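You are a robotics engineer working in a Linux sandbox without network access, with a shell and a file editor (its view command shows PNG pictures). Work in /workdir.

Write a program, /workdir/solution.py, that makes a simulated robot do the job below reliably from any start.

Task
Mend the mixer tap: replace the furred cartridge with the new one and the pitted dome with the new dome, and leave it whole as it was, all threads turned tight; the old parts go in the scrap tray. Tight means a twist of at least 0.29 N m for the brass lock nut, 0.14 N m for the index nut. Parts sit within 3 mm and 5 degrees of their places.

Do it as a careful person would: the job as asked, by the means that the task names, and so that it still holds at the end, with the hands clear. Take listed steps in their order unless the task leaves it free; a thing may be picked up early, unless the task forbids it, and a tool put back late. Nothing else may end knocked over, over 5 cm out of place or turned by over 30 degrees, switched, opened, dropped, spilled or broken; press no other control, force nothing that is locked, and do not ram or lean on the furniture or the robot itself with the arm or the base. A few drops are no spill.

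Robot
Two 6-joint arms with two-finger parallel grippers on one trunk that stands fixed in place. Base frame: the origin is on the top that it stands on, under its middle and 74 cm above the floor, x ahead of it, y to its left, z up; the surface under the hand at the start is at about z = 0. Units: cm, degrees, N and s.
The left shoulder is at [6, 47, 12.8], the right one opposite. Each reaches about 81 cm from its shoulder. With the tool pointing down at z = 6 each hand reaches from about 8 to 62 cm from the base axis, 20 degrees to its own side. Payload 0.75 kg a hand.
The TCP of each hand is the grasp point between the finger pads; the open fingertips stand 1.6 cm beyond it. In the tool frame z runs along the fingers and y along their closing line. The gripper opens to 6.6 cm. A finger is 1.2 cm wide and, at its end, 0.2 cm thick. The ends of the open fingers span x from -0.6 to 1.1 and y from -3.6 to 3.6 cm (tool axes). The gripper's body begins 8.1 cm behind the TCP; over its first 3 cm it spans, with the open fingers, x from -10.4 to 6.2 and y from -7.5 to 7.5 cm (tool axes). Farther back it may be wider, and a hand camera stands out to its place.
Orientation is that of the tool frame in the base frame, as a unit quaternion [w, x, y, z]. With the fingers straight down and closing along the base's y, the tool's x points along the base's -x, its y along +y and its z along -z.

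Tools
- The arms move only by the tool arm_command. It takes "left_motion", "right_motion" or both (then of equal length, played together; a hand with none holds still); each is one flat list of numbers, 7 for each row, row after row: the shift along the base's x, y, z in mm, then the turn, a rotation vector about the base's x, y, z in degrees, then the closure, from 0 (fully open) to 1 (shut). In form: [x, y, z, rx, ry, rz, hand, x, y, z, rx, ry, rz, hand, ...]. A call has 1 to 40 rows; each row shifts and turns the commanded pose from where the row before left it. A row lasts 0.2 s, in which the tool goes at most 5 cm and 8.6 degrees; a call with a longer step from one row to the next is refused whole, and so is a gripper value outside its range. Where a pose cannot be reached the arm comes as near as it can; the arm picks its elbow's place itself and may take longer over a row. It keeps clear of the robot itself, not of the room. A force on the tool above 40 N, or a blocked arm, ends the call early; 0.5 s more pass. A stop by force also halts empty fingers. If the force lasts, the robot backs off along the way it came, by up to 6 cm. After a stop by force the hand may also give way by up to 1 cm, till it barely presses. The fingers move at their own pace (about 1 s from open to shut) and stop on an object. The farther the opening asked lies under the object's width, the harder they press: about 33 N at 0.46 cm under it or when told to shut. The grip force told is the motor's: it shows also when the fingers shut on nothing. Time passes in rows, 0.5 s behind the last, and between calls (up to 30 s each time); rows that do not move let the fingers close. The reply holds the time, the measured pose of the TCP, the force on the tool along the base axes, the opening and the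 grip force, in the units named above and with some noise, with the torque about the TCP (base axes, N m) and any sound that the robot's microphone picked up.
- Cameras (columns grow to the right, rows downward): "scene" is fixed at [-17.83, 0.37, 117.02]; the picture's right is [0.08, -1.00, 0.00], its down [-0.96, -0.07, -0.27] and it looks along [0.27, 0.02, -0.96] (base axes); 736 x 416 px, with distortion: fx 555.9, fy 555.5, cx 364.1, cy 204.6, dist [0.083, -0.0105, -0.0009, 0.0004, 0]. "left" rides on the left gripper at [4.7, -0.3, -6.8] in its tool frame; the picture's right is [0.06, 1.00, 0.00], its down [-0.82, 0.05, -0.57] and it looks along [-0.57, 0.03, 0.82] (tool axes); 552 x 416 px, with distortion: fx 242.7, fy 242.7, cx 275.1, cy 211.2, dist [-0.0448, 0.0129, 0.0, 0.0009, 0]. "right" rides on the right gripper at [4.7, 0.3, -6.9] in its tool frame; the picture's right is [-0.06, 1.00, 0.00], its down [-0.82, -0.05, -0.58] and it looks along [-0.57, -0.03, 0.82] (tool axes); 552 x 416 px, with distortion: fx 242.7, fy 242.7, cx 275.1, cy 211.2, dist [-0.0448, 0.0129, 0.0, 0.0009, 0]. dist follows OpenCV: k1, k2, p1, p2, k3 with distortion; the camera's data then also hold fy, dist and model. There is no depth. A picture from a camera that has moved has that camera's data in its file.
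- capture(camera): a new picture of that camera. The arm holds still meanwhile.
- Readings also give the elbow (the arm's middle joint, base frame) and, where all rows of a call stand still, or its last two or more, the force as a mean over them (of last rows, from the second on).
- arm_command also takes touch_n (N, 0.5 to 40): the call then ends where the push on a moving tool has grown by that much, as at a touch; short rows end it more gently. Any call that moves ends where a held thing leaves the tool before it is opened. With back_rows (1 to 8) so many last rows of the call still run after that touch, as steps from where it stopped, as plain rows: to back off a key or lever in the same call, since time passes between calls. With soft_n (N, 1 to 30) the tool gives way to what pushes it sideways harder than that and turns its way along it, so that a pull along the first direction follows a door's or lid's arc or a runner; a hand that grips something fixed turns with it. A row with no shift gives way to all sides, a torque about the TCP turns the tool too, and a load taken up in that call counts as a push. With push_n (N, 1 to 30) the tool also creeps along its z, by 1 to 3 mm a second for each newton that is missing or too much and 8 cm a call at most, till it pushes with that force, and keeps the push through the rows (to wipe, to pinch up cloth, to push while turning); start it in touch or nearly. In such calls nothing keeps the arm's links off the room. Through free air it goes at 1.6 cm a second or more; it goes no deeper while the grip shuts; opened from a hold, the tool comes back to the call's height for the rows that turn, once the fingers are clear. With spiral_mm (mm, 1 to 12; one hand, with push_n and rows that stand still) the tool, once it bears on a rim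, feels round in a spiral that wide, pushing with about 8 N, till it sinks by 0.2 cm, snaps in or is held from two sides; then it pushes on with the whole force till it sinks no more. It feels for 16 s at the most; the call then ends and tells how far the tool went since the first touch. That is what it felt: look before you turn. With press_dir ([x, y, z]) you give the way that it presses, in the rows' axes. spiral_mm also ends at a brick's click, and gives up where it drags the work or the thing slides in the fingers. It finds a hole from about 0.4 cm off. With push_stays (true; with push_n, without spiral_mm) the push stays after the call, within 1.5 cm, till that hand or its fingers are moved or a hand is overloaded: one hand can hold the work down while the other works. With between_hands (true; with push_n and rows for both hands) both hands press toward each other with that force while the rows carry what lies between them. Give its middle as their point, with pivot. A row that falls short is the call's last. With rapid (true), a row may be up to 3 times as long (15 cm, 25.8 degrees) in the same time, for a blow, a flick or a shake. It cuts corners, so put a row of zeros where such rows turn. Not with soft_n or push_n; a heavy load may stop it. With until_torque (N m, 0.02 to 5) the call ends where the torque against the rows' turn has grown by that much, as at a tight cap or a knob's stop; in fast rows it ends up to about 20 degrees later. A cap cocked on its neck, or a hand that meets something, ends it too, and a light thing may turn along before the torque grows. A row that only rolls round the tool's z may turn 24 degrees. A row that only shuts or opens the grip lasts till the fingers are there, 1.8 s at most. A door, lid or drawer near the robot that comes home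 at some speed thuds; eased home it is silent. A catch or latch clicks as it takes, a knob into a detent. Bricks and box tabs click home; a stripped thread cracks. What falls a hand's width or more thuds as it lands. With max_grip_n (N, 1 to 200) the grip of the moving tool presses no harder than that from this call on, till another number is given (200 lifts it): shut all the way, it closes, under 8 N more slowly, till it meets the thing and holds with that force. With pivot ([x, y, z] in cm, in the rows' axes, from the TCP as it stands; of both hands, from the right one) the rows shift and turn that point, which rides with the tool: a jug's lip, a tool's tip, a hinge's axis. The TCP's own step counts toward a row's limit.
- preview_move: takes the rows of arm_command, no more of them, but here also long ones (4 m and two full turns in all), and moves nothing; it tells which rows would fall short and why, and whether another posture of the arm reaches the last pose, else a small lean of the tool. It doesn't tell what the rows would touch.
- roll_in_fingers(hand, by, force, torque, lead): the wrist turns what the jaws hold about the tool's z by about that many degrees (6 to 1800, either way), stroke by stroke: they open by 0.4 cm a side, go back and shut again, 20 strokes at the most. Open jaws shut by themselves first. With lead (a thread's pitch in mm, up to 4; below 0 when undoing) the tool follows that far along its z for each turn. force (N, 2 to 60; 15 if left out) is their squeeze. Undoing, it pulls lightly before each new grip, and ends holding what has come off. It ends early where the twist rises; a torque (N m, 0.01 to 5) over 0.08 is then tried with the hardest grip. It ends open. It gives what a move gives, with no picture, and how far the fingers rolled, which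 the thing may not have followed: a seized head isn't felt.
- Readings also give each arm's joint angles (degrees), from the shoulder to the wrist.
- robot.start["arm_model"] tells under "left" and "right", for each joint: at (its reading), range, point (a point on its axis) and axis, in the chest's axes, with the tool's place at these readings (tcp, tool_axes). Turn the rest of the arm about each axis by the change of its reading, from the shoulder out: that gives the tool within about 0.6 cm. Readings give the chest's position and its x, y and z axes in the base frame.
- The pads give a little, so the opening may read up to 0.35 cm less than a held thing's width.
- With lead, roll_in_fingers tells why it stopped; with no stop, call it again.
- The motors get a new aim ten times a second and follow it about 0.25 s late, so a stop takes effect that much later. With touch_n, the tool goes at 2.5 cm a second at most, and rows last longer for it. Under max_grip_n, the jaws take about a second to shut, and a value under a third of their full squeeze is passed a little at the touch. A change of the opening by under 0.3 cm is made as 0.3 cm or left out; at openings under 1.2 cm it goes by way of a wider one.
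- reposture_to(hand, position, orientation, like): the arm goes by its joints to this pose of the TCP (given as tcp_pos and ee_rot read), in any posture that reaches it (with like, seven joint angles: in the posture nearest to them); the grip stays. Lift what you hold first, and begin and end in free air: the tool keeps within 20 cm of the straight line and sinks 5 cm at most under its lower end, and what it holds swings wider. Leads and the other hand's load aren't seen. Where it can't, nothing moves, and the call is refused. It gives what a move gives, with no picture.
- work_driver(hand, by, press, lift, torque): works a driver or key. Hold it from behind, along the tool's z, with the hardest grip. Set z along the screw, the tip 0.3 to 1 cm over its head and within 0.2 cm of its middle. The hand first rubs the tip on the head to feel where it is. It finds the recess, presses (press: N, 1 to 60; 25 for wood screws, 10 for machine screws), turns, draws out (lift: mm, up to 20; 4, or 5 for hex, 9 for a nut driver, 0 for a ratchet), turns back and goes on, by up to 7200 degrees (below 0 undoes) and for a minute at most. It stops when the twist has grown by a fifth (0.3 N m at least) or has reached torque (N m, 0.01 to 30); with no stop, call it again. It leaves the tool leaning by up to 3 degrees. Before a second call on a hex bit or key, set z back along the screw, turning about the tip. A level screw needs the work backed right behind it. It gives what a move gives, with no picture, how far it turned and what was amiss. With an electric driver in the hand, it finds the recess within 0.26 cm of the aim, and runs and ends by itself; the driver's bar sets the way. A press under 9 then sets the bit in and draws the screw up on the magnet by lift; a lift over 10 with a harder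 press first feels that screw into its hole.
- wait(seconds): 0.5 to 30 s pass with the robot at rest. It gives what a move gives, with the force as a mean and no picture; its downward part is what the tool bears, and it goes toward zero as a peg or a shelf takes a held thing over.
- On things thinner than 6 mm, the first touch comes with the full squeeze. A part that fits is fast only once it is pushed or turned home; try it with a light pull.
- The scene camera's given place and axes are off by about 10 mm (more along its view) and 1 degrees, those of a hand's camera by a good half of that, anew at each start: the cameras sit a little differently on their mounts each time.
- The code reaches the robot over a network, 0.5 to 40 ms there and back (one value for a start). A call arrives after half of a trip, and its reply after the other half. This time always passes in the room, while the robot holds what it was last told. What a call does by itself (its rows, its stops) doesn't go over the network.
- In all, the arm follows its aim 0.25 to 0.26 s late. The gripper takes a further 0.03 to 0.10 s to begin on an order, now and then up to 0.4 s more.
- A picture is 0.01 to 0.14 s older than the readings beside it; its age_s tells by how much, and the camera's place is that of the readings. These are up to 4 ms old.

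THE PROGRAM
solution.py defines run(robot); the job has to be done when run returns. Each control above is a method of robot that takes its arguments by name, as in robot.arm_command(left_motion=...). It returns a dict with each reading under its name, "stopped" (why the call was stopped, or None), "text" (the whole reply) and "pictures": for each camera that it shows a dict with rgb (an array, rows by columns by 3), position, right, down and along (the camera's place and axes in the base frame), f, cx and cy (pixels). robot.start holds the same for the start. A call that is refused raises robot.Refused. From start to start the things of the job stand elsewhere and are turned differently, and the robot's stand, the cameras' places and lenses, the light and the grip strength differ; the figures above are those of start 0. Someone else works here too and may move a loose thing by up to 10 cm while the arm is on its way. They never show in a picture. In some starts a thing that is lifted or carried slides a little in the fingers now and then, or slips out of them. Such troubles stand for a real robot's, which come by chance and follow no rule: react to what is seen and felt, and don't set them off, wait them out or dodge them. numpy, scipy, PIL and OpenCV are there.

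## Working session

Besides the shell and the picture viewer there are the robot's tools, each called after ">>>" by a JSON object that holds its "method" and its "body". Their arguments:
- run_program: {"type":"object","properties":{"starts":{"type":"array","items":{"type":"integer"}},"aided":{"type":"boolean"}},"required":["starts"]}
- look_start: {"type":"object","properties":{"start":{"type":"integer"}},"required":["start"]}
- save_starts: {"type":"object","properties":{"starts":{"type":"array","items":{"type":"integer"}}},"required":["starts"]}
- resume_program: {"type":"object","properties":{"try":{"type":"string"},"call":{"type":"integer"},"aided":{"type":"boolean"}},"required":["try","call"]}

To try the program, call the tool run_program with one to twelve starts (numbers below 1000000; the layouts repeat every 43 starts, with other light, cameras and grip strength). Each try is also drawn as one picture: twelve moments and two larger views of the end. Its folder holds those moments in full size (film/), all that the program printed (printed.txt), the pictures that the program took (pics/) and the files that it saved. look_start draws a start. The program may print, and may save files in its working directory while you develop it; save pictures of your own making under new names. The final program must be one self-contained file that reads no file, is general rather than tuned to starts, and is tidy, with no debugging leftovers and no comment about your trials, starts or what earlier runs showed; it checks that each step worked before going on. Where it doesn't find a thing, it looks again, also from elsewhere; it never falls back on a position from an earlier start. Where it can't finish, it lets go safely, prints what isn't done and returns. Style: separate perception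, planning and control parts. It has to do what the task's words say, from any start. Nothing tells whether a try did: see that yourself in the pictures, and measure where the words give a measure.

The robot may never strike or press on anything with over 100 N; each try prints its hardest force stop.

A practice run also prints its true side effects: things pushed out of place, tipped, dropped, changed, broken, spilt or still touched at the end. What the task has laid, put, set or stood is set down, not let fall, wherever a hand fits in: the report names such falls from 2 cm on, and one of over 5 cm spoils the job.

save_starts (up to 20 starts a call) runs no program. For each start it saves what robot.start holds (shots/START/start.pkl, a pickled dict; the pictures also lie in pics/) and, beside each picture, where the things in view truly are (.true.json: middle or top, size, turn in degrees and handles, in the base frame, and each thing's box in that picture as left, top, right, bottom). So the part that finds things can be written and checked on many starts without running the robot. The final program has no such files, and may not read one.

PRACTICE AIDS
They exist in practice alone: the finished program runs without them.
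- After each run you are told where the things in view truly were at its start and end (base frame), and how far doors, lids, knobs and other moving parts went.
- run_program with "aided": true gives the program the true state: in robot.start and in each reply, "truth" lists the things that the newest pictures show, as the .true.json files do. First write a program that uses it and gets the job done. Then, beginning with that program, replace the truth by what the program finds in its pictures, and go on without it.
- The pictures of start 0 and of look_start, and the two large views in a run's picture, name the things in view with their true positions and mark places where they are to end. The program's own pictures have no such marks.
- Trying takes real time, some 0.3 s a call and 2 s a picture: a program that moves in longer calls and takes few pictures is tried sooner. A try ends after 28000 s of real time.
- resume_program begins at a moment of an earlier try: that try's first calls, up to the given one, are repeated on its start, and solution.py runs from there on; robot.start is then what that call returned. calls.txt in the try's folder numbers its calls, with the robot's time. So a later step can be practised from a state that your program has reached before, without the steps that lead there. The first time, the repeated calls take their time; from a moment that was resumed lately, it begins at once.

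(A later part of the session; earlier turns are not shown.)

```bash
cd /workdir/dev && for s in 0 2 3 9 14 17; do echo == $s; sed -n '/SPILL/,$p' ../runs/041_start$s/log.txt | grep -vE "   find [0-9]|> locate|> seek|plan_pick|> pick|> stand_up|> free_hand" | cut -c1-250 | head -42; done
```

```text
== 0
 233  SPILL lever [ 38.85 -23.57  10.16]
 247      find_covered [28, 29, 30] [(39.4, -25.7)]
 261      find_fallen [31, 32, 33] [ 39.38 -25.66   0.  ] [ 38.97 -24.88   2.52]/y-244/t5 s0.13 all ['0.10', '0.13'] mid [ 39.01 -24.97   1.33] [([39.1, -26.1, 5.4], 98)] 4s NO
 272      find_covered [34, 35, 36] [(68.7, -32.3), (38.3, -25.9), (68.4, -11.8)]
 293      find_covered [39, 40, 41] [(37.1, 8.5), (50.5, 9.4)]
 314      find_covered [44, 45, 46] [(8.6, -11.8)]
 328      find_fallen [47, 48, 49] [  8.65 -11.75   0.  ] [ 8.17 -9.31  2.51]/y-108/t5 s0.16 all ['0.03', '0.16'] mid [ 8.15 -9.41  1.31] [([39.1, -26.1, 5.4], 98)] 4s NO
 338      find_covered [50, 51, 52] [(56.3, -49.1), (38.3, -24.9)]
 351      find_fallen [53, 54, 55] [ 56.26 -49.13   0.  ] [ 58.37 -50.43   2.57]/y-146/t5 s0.18 all ['0.12', '0.18'] mid [ 58.33 -50.52   1.37] [([39.1, -26.1, 5.4], 98)] 4s NO
 417     !! TROUBLE in locate the lever is not to be seen p [32.87  4.08 13.69] w 6.59
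 431      find_covered [73, 74, 75] [(39.4, -25.6)]
 445      find_fallen [76, 77, 78] [ 39.38 -25.64   0.  ] [ 38.96 -24.78   2.55]/y-242/t5 s0.13 all ['0.09', '0.13'] mid [ 38.96 -24.89   1.36] [([39.1, -26.1, 5.4], 98)] 4s NO
 456      find_covered [79, 80, 81] [(68.5, -26.6), (38.3, -25.9), (39.8, -24.2)]
 471      find_fallen [82, 83, 84] [ 39.75 -24.15   0.  ] [ 37.06 -22.61   2.48]/y-249/t5 s0.15 all ['0.08', '0.15'] mid [ 37.09 -22.71   1.29] [([37.8, -24.1, 1.2], 175)] 4s NO
 488      find_covered [86, 87, 88] [(37.3, 8.4), (50.4, 9.4)]
 508      find_covered [91, 92, 93] [(37.6, -27.5), (36.8, -21.6), (8.6, -11.8)]
 522      find_fallen [94, 95, 96] [ 36.83 -21.56   0.  ] [ 36.64 -20.94   2.43]/y-249/t5 s0.55 all ['0.24', '0.55'] mid [ 36.69 -21.03   1.23] [([37.8, -24.1, 1.2], 175)] 4s OK
 522    fallen_grasp (0, -1, 20, -20) [ 36.59 -20.76   2.43]/y-249/t1
 522    > grip lever [ 36.64 -20.94   2.43]/y-249/t5 [ 36.59 -20.76   2.43]/y-249/t1
 535     slide [ 36.59 -20.76   2.43]/y-249/t1 4.00 -> -0.03 p [ 36.69 -20.74   2.4 ] F [ 4.3  4.1 -1.9]
 541     close 30.00 -> 4.36
 544    inspect -> True lever hold [0.06 0.04 0.01] pitch -179.3 s0.63 TRUE [ 38.98 -27.24   3.  ] tilt 175 err [-2.49  6.7   3.2 ]
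 544    > park
 544     plan_put [ 40. -25.   0.] 32.93 -> None
 544     plan_put [ 42. -34.   0.] 19.88 -> None
 544     plan_put [ 42. -43.   0.] 6.36 -> None
 544     plan_put [ 50. -38.   0.] 11.58 -> None
 544     plan_put [  7. -20.   0.] 167.92 -> [  7.01 -19.97   2.4 ]/y-12/t1
 549     > set_down [  7.01 -19.97   2.4 ]/y-12/t1
 553      inspect -> True lever hold [-0.01 -0.    0.01] pitch -177.2 s0.56 TRUE [  0.05 -17.87   2.7 ] tilt 176 err [ 6.91 -1.78  3.29]
 562      slide [  7.   -19.97   1.41]/y-12/t3 3.00 -> 0.92 p [  6.95 -20.     2.33] F [-0.3 -1.9  9.5]
 576      find_covered [100, 101, 102] [(4.7, -19.6), (7.5, -6.5), (1.9, -5.6)]
 590      find_fallen [103, 104, 105] [  4.67 -19.64   0.  ] [  6.91 -20.11   2.47]/y-13/t5 s0.47 all ['0.23', '0.47'] mid [  6.82 -20.06   1.27] [([3.4, -18.9, 1.2], 175)] 4s OK
 590    fallen_grasp [50] [  7.43 -20.2    2.31]/y-193/t50
 590    fallen_grasp [-40] [  7.65 -20.25   2.08]/y-13/t40
 590    > turn_over [  6.91 -20.11   2.47]/y-13/t5 [  7.43 -20.2    2.31]/y-193/t50 [  7.65 -20.25   2.08]/y-13/t40
 590     > grip lever [  6.91 -20.11   2.47]/y-13/t5 [  7.43 -20.2    2.31]/y-193/t50
 600      slide [  7.43 -20.2    2.31]/y-193/t50 4.00 -> -0.07 p [  7.45 -20.23   2.24] F [1.  1.  2.2]
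 601      close 30.00 -> 4.36
 611     slide [  2.36 -19.06   8.01]/y-13/t56 3.00 -> 0.90 p [  2.31 -19.03   8.9 ] F [ 3.1 -1.6 10.2]
 637     slide [  7.68 -20.24   0.92]/y-13/t40 8.00 -> 1.10 p [  7.74 -20.12   2.02] F [ 2.2 -2.6 14.3]
 651      find_covered [106, 107, 108] [(3.6, -19.4), (7.5, -6.5), (1.9, -5.6)]
== 2
 256  SPILL lever [ 50.07 -32.32  10.27]
 270      find_covered [28, 29, 30] [(62.2, -42.9), (48.1, -35.2)]
 284      find_fallen [31, 32, 33] [ 48.11 -35.18   0.  ] [ 48.43 -36.     2.55]/y-266/t5 s0.60 all ['0.25', '0.60'] mid [ 48.48 -36.09   1.36] [([48.2, -39.9, 1.2], 175)] 4s OK
 284    fallen_grasp [50] [ 48.43 -35.47   2.39]/y-86/t50
 284    fallen_grasp [-40] [ 48.42 -35.24   2.16]/y-266/t40
 284    > turn_over [ 48.43 -36.     2.55]/y-266/t5 [ 48.43 -35.47   2.39]/y-86/t50 [ 48.42 -35.24   2.16]/y-266/t40
 284     > grip lever [ 48.43 -36.     2.55]/y-266/t5 [ 48.43 -35.47   2.39]/y-86/t50
 293      slide [ 48.43 -35.47   2.39]/y-86/t50 4.00 -> 0.04 p [ 48.44 -35.4    2.43] F [-0.8 -0.2  2.5]
 296      close 30.00 -> 4.37
 307     slide [ 48.76 -40.63   8.08]/y-266/t56 3.00 -> 0.77 p [ 48.8  -40.56   8.85] F [0.3 1.2 7. ]
 336     slide [ 48.39 -35.44   1.23]/y-267/t40 8.00 -> 0.72 p [ 48.4  -34.93   1.96] F [-6.  -0.1 17.4]
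 350      find_covered [34, 35, 36] [(62.2, -44.4), (48.3, -39.9), (47.2, -35.8)]
 364      find_fallen [37, 38, 39] [ 47.25 -35.75   0.  ] [ 48.51 -36.1    0.  ]/-86 s0.52 all ['0.52', '0.32'] mid [ 48.51 -36.1    1.2 ] [([48.3, -39.8, 1.7], 0)] 4s OK
 364   > grip lever [ 48.51 -36.1    0.  ]/-86 [ 48.51 -36.1    2.  ]/y69/t0
 370    measure lever [ 48.51 -36.1    0.  ]/-86 3.00 -> [ 48.51 -36.09   0.03]/-87 TRUE [ 48.12 -36.35   0.  ] tilt 0 err [0.36 0.15 0.03]
 378    slide [ 48.51 -36.09   2.03]/y69/t0 4.00 -> -0.05 p [ 48.68 -36.03   1.98] F [ 6.9  1.  -1. ]
 382    close 30.00 -> 4.29
 385   inspect -> True lever hold [-0.11  0.03  2.01] pitch -3.7 s0.52 TRUE [ 47.92 -36.45   3.4 ] tilt 1 err [ 0.41  0.38 -0.06]
 385  > park
 385   plan_put [ 48. -31.   0.] 20.87 -> [ 48. -31.   0.]/21
 390   plan_put [ 48. -40.   0.] 9.48 -> [ 48. -40.   0.]/9
 393   > set_down [ 48. -40.   0.]/9
 397    inspect -> True lever hold [0.12 0.01 1.83] pitch 0.0 s0.56 TRUE [ 47.47 -40.26   3.2 ] tilt 3 err [0.49 0.11 0.29]
 408    slide [ 47.88 -39.98   0.83]/y-194/t0 3.00 -> 1.10 p [ 47.85 -39.88   1.93] F [-1.2  0.1  6.1]
 413    measure lever [ 47.96 -39.9    0.  ]/9 2.00 -> [ 47.94 -39.88   0.04]/9 TRUE [ 47.49 -40.14   0.  ] tilt 0 err [0.41 0.15 0.04]
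 422 END t 556.7 real 482 cpu 31 mem 230
== 3
 216  SPILL lever [ 42.41 -18.17  10.5 ]
 217  TEXT arm_command ['heard: thud']
 232      find_covered [28, 29, 30] [(37.8, -26.0), (41.4, -21.0), (39.7, -4.6)]
 246      find_fallen [31, 32, 33] [ 41.37 -21.05   0.  ] [ 40.86 -21.82   2.56]/y58/t5 s0.61 all ['0.26', '0.61'] mid [ 40.79 -21.9    1.37] [([38.9, -24.8, 1.2], 175)] 4s OK
 246    fallen_grasp [50] None
 246    fallen_grasp [-40] [ 41.24 -21.18   2.17]/y58/t40
 246    fallen_grasp (0, -1, 20, -20) [ 40.94 -21.66   2.56]/y58/t1
 246    > grip lever [ 40.86 -21.82   2.56]/y58/t5 [ 40.94 -21.66   2.56]/y58/t1
 258     slide [ 40.94 -21.66   2.56]/y58/t1 4.00 -> -0.08 p [ 40.91 -21.72   2.48] F [-1.2 -0.7  1.6]
 262     close 30.00 -> 4.34
 265    inspect -> True lever hold [ 0.18 -0.02 -0.03] pitch -176.4 s0.63 TRUE [ 36.87 -27.76   2.9 ] tilt 175 err [4.07 5.94 3.43]
 265    > park
 265     plan_put [ 42. -20.   0.] 36.89 -> None
 265     plan_put [ 43. -29.   0.] 25.96 -> None
 265     plan_put [  7. -19.   0.] 167.98 -> [  6.99 -19.02   2.4 ]/y-16/t1
 270     > set_down [  6.99 -19.02   2.4 ]/y-16/t1
 274      inspect -> True lever hold [ 0.19 -0.01 -0.04] pitch -176.3 s0.59 TRUE [  0.28 -17.05   2.9 ] tilt 179 err [ 6.75 -2.05  3.16]
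 283      slide [  7.18 -19.06   1.37]/y-15/t4 3.00 -> 0.97 p [  7.2  -18.99   2.34] F [-1.1 -0.9 15. ]
 297      find_covered [37, 38, 39] [(0.4, -31.6), (4.8, -18.3), (10.5, -4.2)]
 311      find_fallen [40, 41, 42] [  4.81 -18.28   0.  ] [  7.03 -18.9    2.46]/y-16/t5 s0.61 all ['0.21', '0.61'] mid [  6.93 -18.87   1.27] [([3.6, -17.8, 1.2], 175)] 4s OK
 311    fallen_grasp [50] [  7.53 -19.05   2.3 ]/y-196/t50
 311    fallen_grasp [-40] [  7.75 -19.11   2.07]/y-16/t40
 311    > turn_over [  7.03 -18.9    2.46]/y-16/t5 [  7.53 -19.05   2.3 ]/y-196/t50 [  7.75 -19.11   2.07]/y-16/t40
 311     > grip lever [  7.03 -18.9    2.46]/y-16/t5 [  7.53 -19.05   2.3 ]/y-196/t50
 320      slide [  7.53 -19.05   2.3 ]/y-196/t50 4.00 -> -0.00 p [  7.61 -19.01   2.29] F [1.4 1.7 3.1]
 322      close 30.00 -> 4.34
 333     slide [  2.55 -17.58   8.  ]/y-16/t56 3.00 -> 0.75 p [  2.6  -17.39   8.75] F [ 2.1 -1.5 10.7]
 360     slide [  7.87 -19.     1.07]/y-17/t40 8.00 -> 0.87 p [  8.26 -18.88   1.94] F [ 3.7 -2.4 17.6]
 374      find_covered [43, 44, 45] [(0.1, -31.6), (3.9, -17.9)]
 388      find_fallen [46, 47, 48] [  3.9  -17.87   0.  ] [  6.69 -18.56  -0.04]/167 s0.31 all ['0.31', '0.18'] mid [  6.69 -18.56   1.16] [([3.9, -17.8, 1.7], 0)] 4s OK
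 388   > grip lever [  6.69 -18.56  -0.04]/167 [  6.69 -18.56   1.96]/y-218/t0
 394    measure lever [  6.69 -18.56  -0.04]/167 3.00 -> [  7.22 -18.59  -0.11]/167 TRUE [  7.27 -18.52   0.  ] tilt 0 err [ 0.05 -0.1  -0.11]
 399    measure lever [  7.22 -18.59  -0.04]/167 3.00 -> [  7.22 -18.59  -0.03]/167 TRUE [  7.27 -18.52   0.  ] tilt 0 err [ 0.04 -0.1  -0.03]
 406    slide [  7.22 -18.59   1.97]/y-218/t0 4.00 -> 0.02 p [  7.22 -18.64   1.98] F [-0.6  0.5  3.1]
 407    close 30.00 -> 4.30
 410   inspect -> True lever hold [-0.07  0.01  2.03] pitch 1.0 s0.73 TRUE [  7.16 -18.48   3.9 ] tilt 0 err [ 0.08 -0.14 -0.08]
 410  > park
 410   plan_put [  7. -19.   0.] 167.98 -> [  7. -19.   0.]/168
 411   TEXT arm_command ['stopped in row 6 (right hand): the held thing left the tool; the commanded pose is now the measured one']
 411   !! TROUBLE in park the part left the fingers p [  7.12 -18.5   13.25] w 0.0
 425      find_covered [52, 53, 54] [(0.3, -31.6), (5.1, -14.3)]
 439      find_fallen [55, 56, 57] [  5.09 -14.34   0.  ] [  7.62 -16.78  -0.09]/135 s0.57 all ['0.57', '0.26'] mid [  7.62 -16.78   1.11] [([5.2, -14.3, 1.7], 0)] 4s OK
== 9
 242  SPILL lever [ 18.77 -17.35  10.13]
 256      find_covered [28, 29, 30] [(15.4, -31.5), (16.0, -26.3), (12.4, -16.6), (34.6, -18.3), (34.0, -16.3), (3.7, -4.7)]
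 270      find_fallen [31, 32, 33] [ 12.44 -16.62   0.  ] [ 14.59 -16.06   2.43]/y11/t5 s0.58 all ['0.29', '0.58'] mid [ 14.49 -16.08   1.23] [([11.0, -16.8, 1.2], 175)] 4s OK
 270    fallen_grasp [50] [ 15.1  -15.97   2.27]/y-169/t50
 270    fallen_grasp [-40] None
 270    fallen_grasp (0, -1, 20, -20) [ 14.77 -16.03   2.43]/y11/t1
 270    > grip lever [ 14.59 -16.06   2.43]/y11/t5 [ 14.77 -16.03   2.43]/y11/t1
 283     slide [ 14.77 -16.03   2.43]/y11/t1 4.00 -> 0.01 p [ 14.78 -15.91   2.44] F [0.1 1.7 2. ]
 285     close 30.00 -> 4.35
 288    inspect -> True lever hold [ 0.19 -0.01 -0.06] pitch -176.3 s0.57 TRUE [  7.59 -17.64   2.8 ] tilt 175 err [7.06 0.81 3.38]
 288    > park
 288     plan_put [ 17. -17.   0.] 149.88 -> [ 16.98 -17.03   2.4 ]/y-30/t1
 293     > set_down [ 16.98 -17.03   2.4 ]/y-30/t1
 297      inspect -> True lever hold [ 0.19 -0.02 -0.04] pitch -176.4 s0.70 TRUE [ 11.17 -13.57   2.5 ] tilt 179 err [ 5.95 -4.05  3.24]
 305      slide [ 17.16 -17.11   1.37]/y-30/t4 3.00 -> 1.00 p [ 17.21 -17.03   2.37] F [-0.5 -0.3  8.1]
 319      find_covered [37, 38, 39] [(15.4, -31.5), (16.0, -26.4), (34.7, -17.3), (15.1, -15.7), (3.0, -5.1)]
 333      find_fallen [40, 41, 42] [ 15.07 -15.68   0.  ] [ 17.1  -16.92   2.44]/y-32/t5 s0.58 all ['0.25', '0.58'] mid [ 17.04 -16.84   1.25] [([14.1, -15.2, 1.2], 175)] 4s OK
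 333    fallen_grasp [50] [ 17.56 -17.17   2.28]/y-212/t50
 333    fallen_grasp [-40] [ 17.76 -17.29   2.05]/y-32/t40
 333    > turn_over [ 17.1  -16.92   2.44]/y-32/t5 [ 17.56 -17.17   2.28]/y-212/t50 [ 17.76 -17.29   2.05]/y-32/t40
 333     > grip lever [ 17.1  -16.92   2.44]/y-32/t5 [ 17.56 -17.17   2.28]/y-212/t50
 345      slide [ 17.56 -17.17   2.28]/y-212/t50 4.00 -> 0.00 p [ 17.66 -17.09   2.28] F [0.4 0.8 2.8]
 348      close 30.00 -> 4.35
 359     slide [ 13.14 -14.43   7.98]/y-32/t56 3.00 -> 0.84 p [ 13.29 -14.3    8.83] F [ 2.3 -1.4  8.2]
 389     slide [ 17.82 -17.17   1.06]/y-32/t40 8.00 -> 0.64 p [ 18.29 -17.23   1.7 ] F [-0.9 -5.2 21.4]
 403      find_covered [43, 44, 45] [(15.2, -31.5), (16.4, -26.6), (34.7, -17.3), (15.2, -14.2), (3.0, -5.1)]
 417      find_fallen [46, 47, 48] [ 15.17 -14.18   0.  ] [ 16.9  -12.67   2.41]/y-97/t5 s0.06 all ['0.00', '0.06'] mid [ 16.92 -12.77   1.21] [([5.3, -16.4, 1.7], 0)] 4s NO
 433      find_fallen [49, 50, 51] [ 16.42 -26.56   0.  ] [ 15.99 -28.81   2.42]/y-87/t5 s0.37 all ['0.00', '0.37'] mid [ 16.06 -28.73   1.22] [([5.3, -16.4, 1.7], 0)] 4s OK
 433    fallen_grasp [50] [ 16.08 -29.35   2.26]/y-267/t50
 433    fallen_grasp [-40] None
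 433    fallen_grasp (0, -1, 20, -20) [ 16.04 -28.5    2.42]/y-267/t0
 433    > grip lever [ 15.99 -28.81   2.42]/y-87/t5 [ 16.04 -28.5    2.42]/y-267/t0
 442     slide [ 16.04 -28.5    2.42]/y-267/t0 4.00 -> 1.71 p [ 16.11 -28.46   4.13] F [ 0.9 -6.9 36.1]
 442     !! TROUBLE in grip something is in the way of the fingers at the lever p [ 16.11 -28.46   4.13] w 6.06
 455      find_covered [52, 53, 54] [(30.2, -37.1), (30.4, -34.2), (15.4, -31.5), (16.0, -27.6), (14.8, -29.1), (15.8, -28.2), (6.1, -17.1), (30.0, -20.1)]
 469      find_fallen [55, 56, 57] [ 15.81 -28.24   0.  ] [ 15.01 -28.2    2.45]/y-96/t5 s0.28 all ['0.06', '0.28'] mid [ 14.99 -28.1    1.26] [([5.3, -16.4, 1.7], 0)] 4s OK
 469    fallen_grasp [50] None
 469    fallen_grasp [-40] None
 469    fallen_grasp (0, -1, 20, -20) [ 15.02 -27.87   2.46]/y84/t0
 469    > grip lever [ 15.01 -28.2    2.45]/y-96/t5 [ 15.02 -27.87   2.46]/y84/t0
 479     slide [ 15.02 -27.87   2.46]/y84/t0 4.00 -> -0.07 p [ 14.93 -27.92   2.39] F [0.5 2.7 0.3]
 487     close 30.00 -> 5.22
== 14
 243  SPILL lever [ 44.94 -22.38  10.2 ]
 257      find_covered [28, 29, 30] [(38.1, -21.9), (34.9, -5.6)]
 271      find_fallen [31, 32, 33] [ 38.14 -21.91   0.  ] [ 40.66 -21.3    2.25]/y8/t5 s0.59 all ['0.30', '0.59'] mid [ 40.55 -21.3    1.05] [([37.4, -21.7, 1.2], 175)] 4s OK
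 271    fallen_grasp [50] None
 271    fallen_grasp [-40] [ 41.39 -21.19   1.86]/y8/t40
 271    fallen_grasp (0, -1, 20, -20) [ 40.83 -21.26   2.25]/y8/t1
 271    > grip lever [ 40.66 -21.3    2.25]/y8/t5 [ 40.83 -21.26   2.25]/y8/t1
 285     slide [ 40.83 -21.26   2.25]/y8/t1 4.00 -> 0.02 p [ 40.88 -21.29   2.26] F [0.6 1.2 0.9]
 286     close 30.00 -> 4.35
 289    inspect -> True lever hold [ 0.17 -0.01 -0.11] pitch -175.7 s0.62 TRUE [ 33.88 -22.18   2.6 ] tilt 174 err [6.72 0.84 3.27]
 289    > park
 289     plan_put [ 43. -22.   0.] 34.06 -> None
 289     plan_put [ 47. -31.   0.] 21.33 -> None
 289     plan_put [ 44. -41.   0.] 8.99 -> None
 289     plan_put [ 31. -50.   0.] -6.82 -> None
 289     plan_put [ 40. -50.   0.] -5.03 -> None
 289     plan_put [ 22. -19.   0.] 20.28 -> None
 289     plan_put [ 49. -52.   0.] -6.62 -> None
 289     plan_put [ 29. -59.   0.] -27.54 -> None
 289     plan_put [ 38. -59.   0.] -20.55 -> None
 289     plan_put [ 47. -61.   0.] -18.84 -> None
 289     !! TROUBLE in park there is no room to put the lever down p [ 40.79 -21.32   5.76] w 4.35
 289   > park
 289    plan_put [ 34. -67.   0.] -75.53 -> [ 34.01 -67.     2.4 ]/y-253/t0
 294    > set_down [ 34.01 -67.     2.4 ]/y-253/t0
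 298     inspect -> True lever hold [ 0.18 -0.03  0.01] pitch -179.2 s0.71 TRUE [ 36.25 -73.32   2.3 ] tilt 179 err [-2.56  6.53  3.28]
 309     slide [ 33.93 -66.84   1.41]/y-254/t1 3.00 -> 0.70 p [ 33.97 -66.85   2.11] F [ 1.  -1.7  8.3]
 323      find_covered [37, 38, 39] [(51.9, -71.0), (46.4, -70.7), (33.3, -67.5)]
 337      find_fallen [40, 41, 42] [ 33.29 -67.5    0.  ] [ 34.04 -67.14   2.18]/y-254/t5 s0.61 all ['0.29', '0.61'] mid [ 34.07 -67.24   0.98] [([35.7, -70.3, 0.8], 179)] 4s OK
 337    fallen_grasp [50] [ 33.9  -66.64   2.08]/y-74/t50
 337    fallen_grasp [-40] [ 33.84 -66.42   1.86]/y-254/t40
 337    > turn_over [ 34.04 -67.14   2.18]/y-254/t5 [ 33.9  -66.64   2.08]/y-74/t50 [ 33.84 -66.42   1.86]/y-254/t40
 337     > grip lever [ 34.04 -67.14   2.18]/y-254/t5 [ 33.9  -66.64   2.08]/y-74/t50
 351      slide [ 33.9  -66.64   2.08]/y-74/t50 4.00 -> 0.03 p [ 33.82 -66.59   2.11] F [-1.8  0.3  1.4]
 355      close 30.00 -> 4.35
 367     slide [ 35.36 -71.69   7.79]/y-254/t56 3.00 -> 0.00 p [ 35.55 -71.64   7.8 ] F [1.4 0.9 2.1]
 393     slide [ 34.11 -66.9    1.26]/y-254/t41 8.00 -> 1.47 p [ 34.31 -67.05   2.73] F [-2.4  0.5 14.9]
 395     TEXT arm_command ['heard: thud']
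 407      find_covered [43, 44, 45] [(51.9, -71.1), (24.2, -71.9), (46.6, -70.9)]
 421      find_fallen [46, 47, 48] [ 24.15 -71.9    0.  ] [ 26.73 -71.64   2.37]/y-262/t5 s0.11 all ['0.05', '0.11'] mid [ 26.73 -71.53   1.18] [([22.4, -83.5, -72.8], 175)] 4s NO
 437      find_fallen [49, 50, 51] [ 46.63 -70.87   0.  ] [ 48.79 -71.25  -0.15]/-39 s0.12 all ['0.12', '0.08'] mid [ 48.79 -71.25   1.05] [([22.4, -83.5, -72.8], 175)] 4s NO
 452      find_fallen [52, 53, 54] [ 51.85 -71.07   0.  ] [ 54.13 -71.09   2.35]/y0/t5 s0.16 all ['0.03', '0.16'] mid [ 54.03 -71.09   1.16] [([22.4, -83.5, -72.8], 175)] 4s NO
== 17
 232  SPILL lever [ 38.07 -23.36  10.09]
 246      find_covered [28, 29, 30] [(39.0, -27.1)]
 260      find_fallen [31, 32, 33] [ 39.04 -27.09   0.  ] [ 39.4  -27.18   2.61]/y-222/t5 s0.61 all ['0.22', '0.61'] mid [ 39.48 -27.25   1.41] [([42.0, -29.6, 1.2], 175)] 4s OK
 260    fallen_grasp [50] [ 39.02 -26.83   2.44]/y-42/t50
 260    fallen_grasp [-40] [ 38.85 -26.67   2.22]/y-222/t40
 260    > turn_over [ 39.4  -27.18   2.61]/y-222/t5 [ 39.02 -26.83   2.44]/y-42/t50 [ 38.85 -26.67   2.22]/y-222/t40
 260     > grip lever [ 39.4  -27.18   2.61]/y-222/t5 [ 39.02 -26.83   2.44]/y-42/t50
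 275      slide [ 39.02 -26.83   2.44]/y-42/t50 4.00 -> -0.01 p [ 39.07 -26.79   2.44] F [-0.8 -1.4  1.8]
 278      close 30.00 -> 4.34
 289     slide [ 42.83 -30.3    8.14]/y-222/t56 3.00 -> 0.97 p [ 42.86 -30.16   9.11] F [-2.  -0.3  6.9]
 319     slide [ 38.93 -26.68   1.25]/y-222/t40 8.00 -> 0.70 p [ 38.7  -26.21   1.95] F [-4.9  2.3 18.9]
 333      find_covered [34, 35, 36] [(43.2, -28.5), (38.6, -26.4)]
 347      find_fallen [37, 38, 39] [ 38.58 -26.38   0.  ] [ 39.45 -26.72   0.12]/-27 s0.52 all ['0.52', '0.31'] mid [ 39.45 -26.72   1.32] [([42.5, -28.2, 1.7], 0)] 4s OK
 347   > grip lever [ 39.45 -26.72   0.12]/-27 [ 39.45 -26.72   2.12]/y-2/t0
 353    measure lever [ 39.45 -26.72   0.12]/-27 3.00 -> [ 39.4  -26.71   0.24]/-27 TRUE [ 39.4  -26.69   0.  ] tilt 0 err [-0.   -0.09  0.24]
 364    slide [ 39.4  -26.71   2.24]/y-2/t0 4.00 -> 0.01 p [ 39.36 -26.73   2.24] F [0.7 0.2 1.7]
 365    close 30.00 -> 4.29
 368   inspect -> True lever hold [-0.06 -0.01  2.02] pitch -0.2 s0.54 TRUE [ 39.3  -26.59   3.7 ] tilt 1 err [ 0.   -0.18  0.23]
 368  > park
 368   plan_put [ 39. -25.   0.] 33.68 -> [ 39. -25.   0.]/34
 373   > set_down [ 39. -25.   0.]/34
 377    inspect -> True lever hold [-0.08 -0.03  2.04] pitch -0.5 s0.55 TRUE [ 38.84 -25.13   3.2 ] tilt 0 err [ 0.06 -0.13  0.15]
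 383    slide [ 38.95 -25.04   1.04]/y59/t0 3.00 -> 1.16 p [ 39.06 -25.02   2.19] F [1.6 0.1 6.1]
 388    measure lever [ 39.12 -24.97   0.  ]/34 2.00 -> [ 39.06 -24.96   0.18]/34 TRUE [ 39.07 -24.88   0.  ] tilt 0 err [-0.02 -0.14  0.18]
 397 END t 523.1 real 446 cpu 30 mem 229
```

```bash
cd /workdir/dev && awk '$1>=356 && $1<=394' ../runs/041_start9/steps.txt | cut -c1-150; awk '$1>=305 && $1<=340' ../runs/041_start2/steps.txt | cut -c1-150; python3 - <<'EOF'
import cv2,numpy as np
ims=[cv2.imread(f'/workdir/runs/041_start{s}/map.png') for s in (14,9,0)]
cv2.imwrite('/workdir/dev/view/b.png',np.hstack(ims))
EOF
```

```text
356 r stand_up/turn_over/slide/lean [ 13.29 -14.46   9.39] j6 52 F [0.6 0.4 1.5] tw -0.07 w 4.35 lag [ 0.31 -0.48  0.51  0.68 -0.12 -0.52]
357 r stand_up/turn_over/slide/lean [ 13.26 -14.51   9.  ] j6 51 F [ 0.8 -0.3  0.9] tw -0.04 w 4.35 lag [ 0.36 -0.65  0.46  0.66 -0.02 -0.4 ]
358 r stand_up/turn_over/slide/lean [ 13.31 -14.41   8.84] j6 51 F [ 1.2 -1.3  3.1] tw -0.12 w 4.35 lag [ 0.37 -0.43  0.61  0.79 -0.11 -0.79]
359 r stand_up/turn_over/slide/lean [ 13.29 -14.3    8.83] j6 51 F [ 2.3 -1.4  8.2] tw -0.19 w 4.35 lag [ 0.32 -0.32  0.73  0.18 -0.39 -0.67]
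360 r pick/stand_up/turn_over/lean [ 13.67 -14.58   8.64] j6 52 F [-0.9  0.7 -2. ] tw 0.09 w 4.35 lag [-0.28 -1.29 -0.06 -0.37 -0.18 -0.21]
361 r pick/stand_up/turn_over/lean [ 13.91 -14.85   8.51] j6 52 F [1.4 1.7 0.3] tw 0.01 w 4.35 lag [-0.22 -1.19  0.3  -0.34 -0.25 -0.47]
362 r pick/stand_up/turn_over/lean [ 14.17 -15.03   8.34] j6 53 F [-0.8 -1.8  1.6] tw -0.01 w 4.35 lag [-0.19 -1.2  -0.28 -0.27 -0.54  0.16]
363 r pick/stand_up/turn_over/lean [ 14.53 -15.22   8.13] j6 53 F [ 0.5 -0.8  0.8] tw 0.01 w 4.35 lag [-0.18 -1.14  0.02 -0.32 -0.39 -0.04]
364 r pick/stand_up/turn_over/lean [ 14.78 -15.41   7.94] j6 54 F [-0.4 -3.1  1.1] tw 0.03 w 4.35 lag [ 0.28 -1.13 -0.05 -0.11 -0.72 -0.39]
365 r pick/stand_up/turn_over/lean [ 15.01 -15.54   7.73] j6 54 F [3.7 2.4 0.6] tw 0.05 w 4.35 lag [ 0.17 -1.16  0.65 -0.12 -0.55 -0.1 ]
366 r pick/stand_up/turn_over/lean [ 15.27 -15.75   7.45] j6 54 F [3.4 3.3 1.3] tw 0.07 w 4.35 lag [-0.11 -1.    0.57 -0.14 -0.59 -0.17]
367 r pick/stand_up/turn_over/lean [ 15.53 -15.96   7.12] j6 55 F [2.8 1.8 1.6] tw 0.02 w 4.35 lag [ 0.36 -1.09  0.48  0.09 -0.47 -0.16]
368 r pick/stand_up/turn_over/lean [ 15.77 -16.08   6.81] j6 55 F [ 2.4  2.5 -0.5] tw 0.00 w 4.35 lag [ 0.38 -1.1   0.34  0.03 -0.31 -0.29]
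369 r pick/stand_up/turn_over/lean [ 15.94 -16.25   6.55] j6 55 F [ 0.4 -0.2 -1. ] tw 0.05 w 4.35 lag [ 0.36 -1.08  0.23  0.13 -0.43  0.07]
370 r pick/stand_up/turn_over/lean [ 16.22 -16.39   6.26] j6 56 F [ 1.3 -0.8  0.1] tw 0.03 w 4.32 lag [ 0.33 -0.98  0.38  0.16 -0.38  0.01]
371 r pick/stand_up/turn_over/lean [ 16.41 -16.43   5.99] j6 56 F [3.1 0.3 1.5] tw -0.00 w 4.32 lag [ 0.45 -0.82  0.46 -0.12 -0.19  0.4 ]
372 r pick/stand_up/turn_over/lean [ 16.56 -16.61   5.71] j6 56 F [-0.3 -2.3  1.8] tw 0.04 w 4.32 lag [ 0.4  -0.58  0.27  0.15 -0.35  0.08]
373 r pick/stand_up/turn_over/lean [ 16.71 -16.74   5.43] j6 57 F [ 0.6 -0.7  1.4] tw 0.03 w 4.32 lag [ 0.45 -0.63  0.57  0.2  -0.68  0.07]
374 r pick/stand_up/turn_over/lean [ 16.86 -16.76   5.04] j6 56 F [0.7 1.2 1.6] tw 0.00 w 4.32 lag [-0.32 -0.63  0.5   0.46 -0.34 -0.32]
375 r pick/stand_up/turn_over/lean [ 17.15 -16.87   4.71] j6 55 F [0.2 0.9 2.1] tw 0.00 w 4.32 lag [-0.21 -0.6   0.56  0.49 -0.33 -0.25]
376 r pick/stand_up/turn_over/lean [ 17.28 -16.93   4.36] j6 55 F [1.9 0.6 1.3] tw -0.05 w 4.29 lag [-0.29 -0.56  0.58  0.52 -0.33 -0.38]
377 r pick/stand_up/turn_over/lean [ 17.43 -17.01   4.02] j6 54 F [0.2 1.3 1.9] tw -0.05 w 4.29 lag [-0.27 -0.5   0.61  0.56 -0.37 -0.4 ]
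378 r pick/stand_up/turn_over/lean [ 17.54 -17.05   3.55] j6 53 F [0.9 1.  2.2] tw -0.00 w 4.29 lag [-0.32 -0.67  0.63  0.52 -0.27 -0.32]
379 r pick/stand_up/turn_over/lean [ 17.65 -17.09   3.26] j6 53 F [1.1 0.8 2.6] tw -0.05 w 4.26 lag [-0.34 -0.55  0.73  0.61 -0.4  -0.43]
380 r pick/stand_up/turn_over/lean [ 17.74 -17.18   2.85] j6 52 F [-0.8  0.4  2.6] tw -0.04 w 4.26 lag [-0.32 -0.55  0.71  0.68 -0.46 -0.44]
381 r pick/stand_up/turn_over/lean [ 17.82 -17.17   2.56] j6 51 F [-0.4 -0.9  4.3] tw -0.06 w 4.26 lag [-0.3  -0.47  0.8   0.6  -0.65 -0.53]
382 r stand_up/turn_over/slide/lean [ 17.81 -17.08   2.53] j6 51 F [-0.5 -1.3  4.4] tw -0.07 w 4.26 lag [ 0.04 -0.54  0.48  0.57 -0.31 -0.12]
383 r stand_up/turn_over/slide/lean [ 17.84 -17.12   2.5 ] j6 51 F [-1.6 -1.8  7. ] tw 0.06 w 4.26 lag [ 0.19 -0.41  0.54 -0.28 -0.78  0.24]
384 r stand_up/turn_over/slide/lean [ 17.93 -17.18   2.36] j6 51 F [ 1.5 -1.7  9.2] tw -0.15 w 4.23 lag [ 0.42 -0.27  0.62 -0.19 -0.9  -0.51]
385 r stand_up/turn_over/slide/lean [ 18.   -17.23   2.29] j6 51 F [-0.5 -4.3 13.7] tw -0.05 w 4.23 lag [ 0.37 -0.11  0.69  0.05 -1.35 -0.43]
386 r stand_up/turn_over/slide/lean [ 18.18 -17.27   2.02] j6 50 F [ 1.4 -2.2 12.4] tw -0.05 w 4.23 lag [ 0.74 -0.21  0.77 -0.15 -1.3  -0.12]
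387 r stand_up/turn_over/slide/lean [ 18.24 -17.25   1.78] j6 50 F [ 3.5 -3.8 15. ] tw -0.07 w 4.23 lag [ 0.7  -0.06  0.81  0.01 -1.24 -0.07]
388 r stand_up/turn_over/slide/lean [ 18.29 -17.24   1.72] j6 50 F [ 4.7 -4.6 18.7] tw -0.10 w 4.23 lag [ 0.83  0.17  0.92 -0.08 -1.46 -0.04]
389 r stand_up/turn_over/slide/lean [ 18.29 -17.23   1.7 ] j6 50 F [-0.9 -5.2 21.4] tw -0.05 w 4.23 lag [ 0.81  0.37  1.   -0.41 -2.1  -0.53]
390 r stand_up/turn_over/release/relax [ 18.29 -17.24   1.75] j6 50 F [-2.9 -3.2 -2.4] tw -0.00 w 4.23 lag [ 0.02 -1.14  0.03  0.7  -0.03 -0.44]
391 r turn_over/release/open/rest [ 18.24 -17.14   1.84] j6 50 F [-0.7 -1.8 -1.6] tw 0.09 w 6.03 lag [ 0.01 -1.11  0.03  0.3  -0.15 -0.44]
392 r stand_up/turn_over/glide/travel [ 18.18 -17.08   5.41] j6 56 F [-1.6  0.1 -5.1] tw 0.03 w 6.03 lag [ 0.02 -1.6  -0.37  0.12 -0.12  0.32]
393 r look_at/go/glide/travel [ 18.15 -17.22  23.97] j6 79 F [-0.9 -0.5 -3.7] tw 0.04 w 6.03 lag [ 0.14 -1.23 -0.82  0.17  0.18  0.45]
394 r <genexpr>/look_at/go/anchor [ 18.19 -17.23  23.95] j6 79 F [1.7 1.8 0.3] tw -0.06 w 6.03 lag [-0.01 -0.75 -0.44  0.13 -0.07 -0.03]
305 r stand_up/turn_over/slide/lean [ 48.83 -40.62   8.96] j6 -53 F [-1.2 -1.4  0.1] tw 0.08 w 4.37 lag [ 0.33 -0.66 -0.24 -0.47  0.36  0.28]
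306 r stand_up/turn_over/slide/lean [ 48.82 -40.6    8.87] j6 -53 F [-2.8 -1.6  3.3] tw 0.15 w 4.37 lag [ 0.33 -0.54 -0.11 -0.27  0.03  0.38]
307 r stand_up/turn_over/slide/lean [ 48.8  -40.56   8.85] j6 -52 F [0.3 1.2 7. ] tw 0.14 w 4.37 lag [ 0.06 -0.37 -0.09  0.26 -0.28  0.17]
308 r pick/stand_up/turn_over/lean [ 48.83 -40.01   8.6 ] j6 -53 F [-0.7 -0.2 -2.1] tw -0.06 w 4.37 lag [ 0.25 -1.72 -1.14  0.5   0.38 -0.44]
309 r pick/stand_up/turn_over/lean [ 48.76 -39.79   8.58] j6 -53 F [ 2.8 -0.4 -1.9] tw 0.07 w 4.37 lag [ 0.16 -1.68 -1.08  0.52  0.49  0.21]
310 r pick/stand_up/turn_over/lean [ 48.74 -39.3    8.34] j6 -53 F [0.5 2.1 0.3] tw 0.05 w 4.37 lag [ 0.32 -1.69 -0.61  0.38  0.13 -0.11]
311 r pick/stand_up/turn_over/lean [ 48.73 -39.     8.22] j6 -53 F [3.9 3.5 0.5] tw -0.05 w 4.37 lag [-0.02 -1.41 -0.65  0.3   0.47 -0.46]
312 r pick/stand_up/turn_over/lean [ 48.65 -38.8    8.09] j6 -54 F [-5.8 -3.4  3. ] tw -0.10 w 4.37 lag [ 0.21 -0.2  -1.24  0.49  0.5  -0.45]
313 r pick/stand_up/turn_over/lean [ 48.61 -38.29   7.79] j6 -54 F [-4.8 -1.4  3.7] tw -0.02 w 4.37 lag [ 0.12 -0.2  -1.01  0.22  0.17  0.24]
314 r pick/stand_up/turn_over/lean [ 48.58 -38.07   7.54] j6 -54 F [-3.2  0.   5.2] tw 0.00 w 4.37 lag [-0.32 -0.32 -0.73  0.43 -0.01  0.19]
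315 r pick/stand_up/turn_over/lean [ 48.56 -37.77   7.22] j6 -54 F [-2.   0.1  2.6] tw -0.04 w 4.37 lag [-0.28 -0.73 -0.66  0.24  0.17  0.02]
316 r pick/stand_up/turn_over/lean [ 48.54 -37.52   6.91] j6 -54 F [-2.2 -0.1  2. ] tw -0.01 w 4.37 lag [-0.28 -0.65 -0.77  0.3   0.21 -0.16]
317 r pick/stand_up/turn_over/lean [ 48.51 -37.25   6.62] j6 -54 F [-3.3 -0.9  0.1] tw -0.12 w 4.37 lag [-0.21 -0.87 -0.78  0.1   0.18 -0.34]
318 r pick/stand_up/turn_over/lean [ 48.52 -37.02   6.35] j6 -54 F [1.  2.  1.5] tw -0.10 w 4.37 lag [-0.19 -0.93 -0.33  0.25  0.15 -0.34]
319 r pick/stand_up/turn_over/lean [ 48.52 -36.75   6.06] j6 -54 F [3.2 2.9 0.5] tw 0.07 w 4.37 lag [-0.19 -1.11 -0.23  0.02  0.18  0.18]
320 r pick/stand_up/turn_over/lean [ 48.54 -36.59   5.85] j6 -54 F [-0.5  0.3  1.7] tw 0.01 w 4.37 lag [-0.16 -0.94 -0.08  0.17 -0.09 -0.07]
321 r pick/stand_up/turn_over/lean [ 48.52 -36.35   5.43] j6 -54 F [4.3 3.6 0.8] tw -0.12 w 4.37 lag [-0.21 -1.12 -0.26  0.17  0.22 -0.28]
322 r pick/stand_up/turn_over/lean [ 48.51 -36.23   5.07] j6 -54 F [0.3 0.5 2.6] tw 0.10 w 4.37 lag [ 0.27 -0.38 -0.29 -0.12  0.2   0.27]
323 r pick/stand_up/turn_over/lean [ 48.36 -36.06   4.7 ] j6 -54 F [-3.1 -1.8  1.7] tw 0.10 w 4.37 lag [ 0.36 -0.44 -0.57 -0.06  0.37  0.55]
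324 r pick/stand_up/turn_over/lean [ 48.38 -35.86   4.22] j6 -53 F [-5.6 -3.2  1.3] tw 0.06 w 4.37 lag [ 0.36 -0.49 -0.87 -0.12  0.1   0.23]
325 r pick/stand_up/turn_over/lean [ 48.37 -35.72   3.83] j6 -53 F [-6.3 -3.1  1.7] tw 0.06 w 4.37 lag [ 0.36 -0.54 -1.05 -0.08  0.23  0.4 ]
326 r pick/stand_up/turn_over/lean [ 48.44 -35.64   3.51] j6 -52 F [-3.1 -1.2  2.7] tw 0.05 w 4.37 lag [ 0.41 -0.4  -0.87 -0.07  0.21  0.36]
327 r pick/stand_up/turn_over/lean [ 48.43 -35.55   3.23] j6 -52 F [-2.3 -1.6  2.3] tw 0.10 w 4.37 lag [ 0.53 -0.28 -0.94 -0.06  0.52  0.42]
328 r pick/stand_up/turn_over/lean [ 48.39 -35.44   2.74] j6 -52 F [-3.5 -2.8  2.8] tw 0.07 w 4.37 lag [ 0.48 -0.4  -0.91 -0.04  0.24  0.28]
329 r pick/stand_up/turn_over/lean [ 48.39 -35.44   2.73] j6 -51 F [-4.8 -2.5  6.8] tw 0.08 w 4.37 lag [ 0.54  0.02 -0.83  0.04 -0.32  0.23]
330 r stand_up/turn_over/slide/lean [ 48.43 -35.44   2.73] j6 -51 F [-1.2 -0.2  4.4] tw 0.07 w 4.37 lag [ 0.1  -0.3  -0.43 -0.19  0.19  0.12]
331 r stand_up/turn_over/slide/lean [ 48.43 -35.44   2.72] j6 -51 F [0.6 2.1 8. ] tw -0.11 w 4.37 lag [-0.04 -0.12 -0.35  0.54 -0.21 -0.11]
332 r stand_up/turn_over/slide/lean [ 48.44 -35.29   2.61] j6 -51 F [-0.4  0.8  9. ] tw 0.03 w 4.37 lag [-0.05  0.07 -0.23  0.63 -0.3  -0.08]
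333 r stand_up/turn_over/slide/lean [ 48.38 -34.98   2.25] j6 -51 F [-2.6  1.   8.2] tw 0.09 w 4.37 lag [-0.36  0.02 -0.2   0.41 -0.18  0.21]
334 r stand_up/turn_over/slide/lean [ 48.4  -34.91   2.09] j6 -51 F [0.4 2.9 8.1] tw 0.08 w 4.37 lag [-0.56  0.17 -0.09  0.21  0.13  0.3 ]
335 r stand_up/turn_over/slide/lean [ 48.4  -34.93   1.97] j6 -50 F [ 0.9  2.8 11.1] tw 0.13 w 4.37 lag [-0.54  0.27  0.01  0.48 -0.15  0.22]
336 r stand_up/turn_over/slide/lean [ 48.4  -34.93   1.96] j6 -50 F [-6.  -0.1 17.4] tw 0.04 w 4.37 lag [-0.54  0.53  0.1   0.79 -0.82  0.32]
337 r stand_up/turn_over/release/relax [ 48.35 -34.96   2.09] j6 -51 F [-4.4 -2.8 -1.9] tw -0.04 w 4.37 lag [ 0.13 -1.21 -0.75 -0.31  0.2   0.01]
338 r turn_over/release/open/rest [ 48.33 -34.98   2.11] j6 -51 F [-1.5 -1.3 -0.2] tw -0.03 w 6.04 lag [ 0.14 -1.19 -0.76 -0.32  0.13  0.01]
339 r stand_up/turn_over/glide/travel [ 48.41 -34.93   5.91] j6 -54 F [ 2.1  1.  -3.4] tw -0.11 w 6.04 lag [ 0.1  -1.81 -0.84 -0.09  0.39 -0.32]
340 r look_at/go/glide/travel [ 48.18 -35.06  23.67] j6 -72 F [-5.7 -3.7 -3.6] tw -0.07 w 6.04 lag [ 0.1  -0.24 -2.28 -0.6   0.86 -0.7 ]
```

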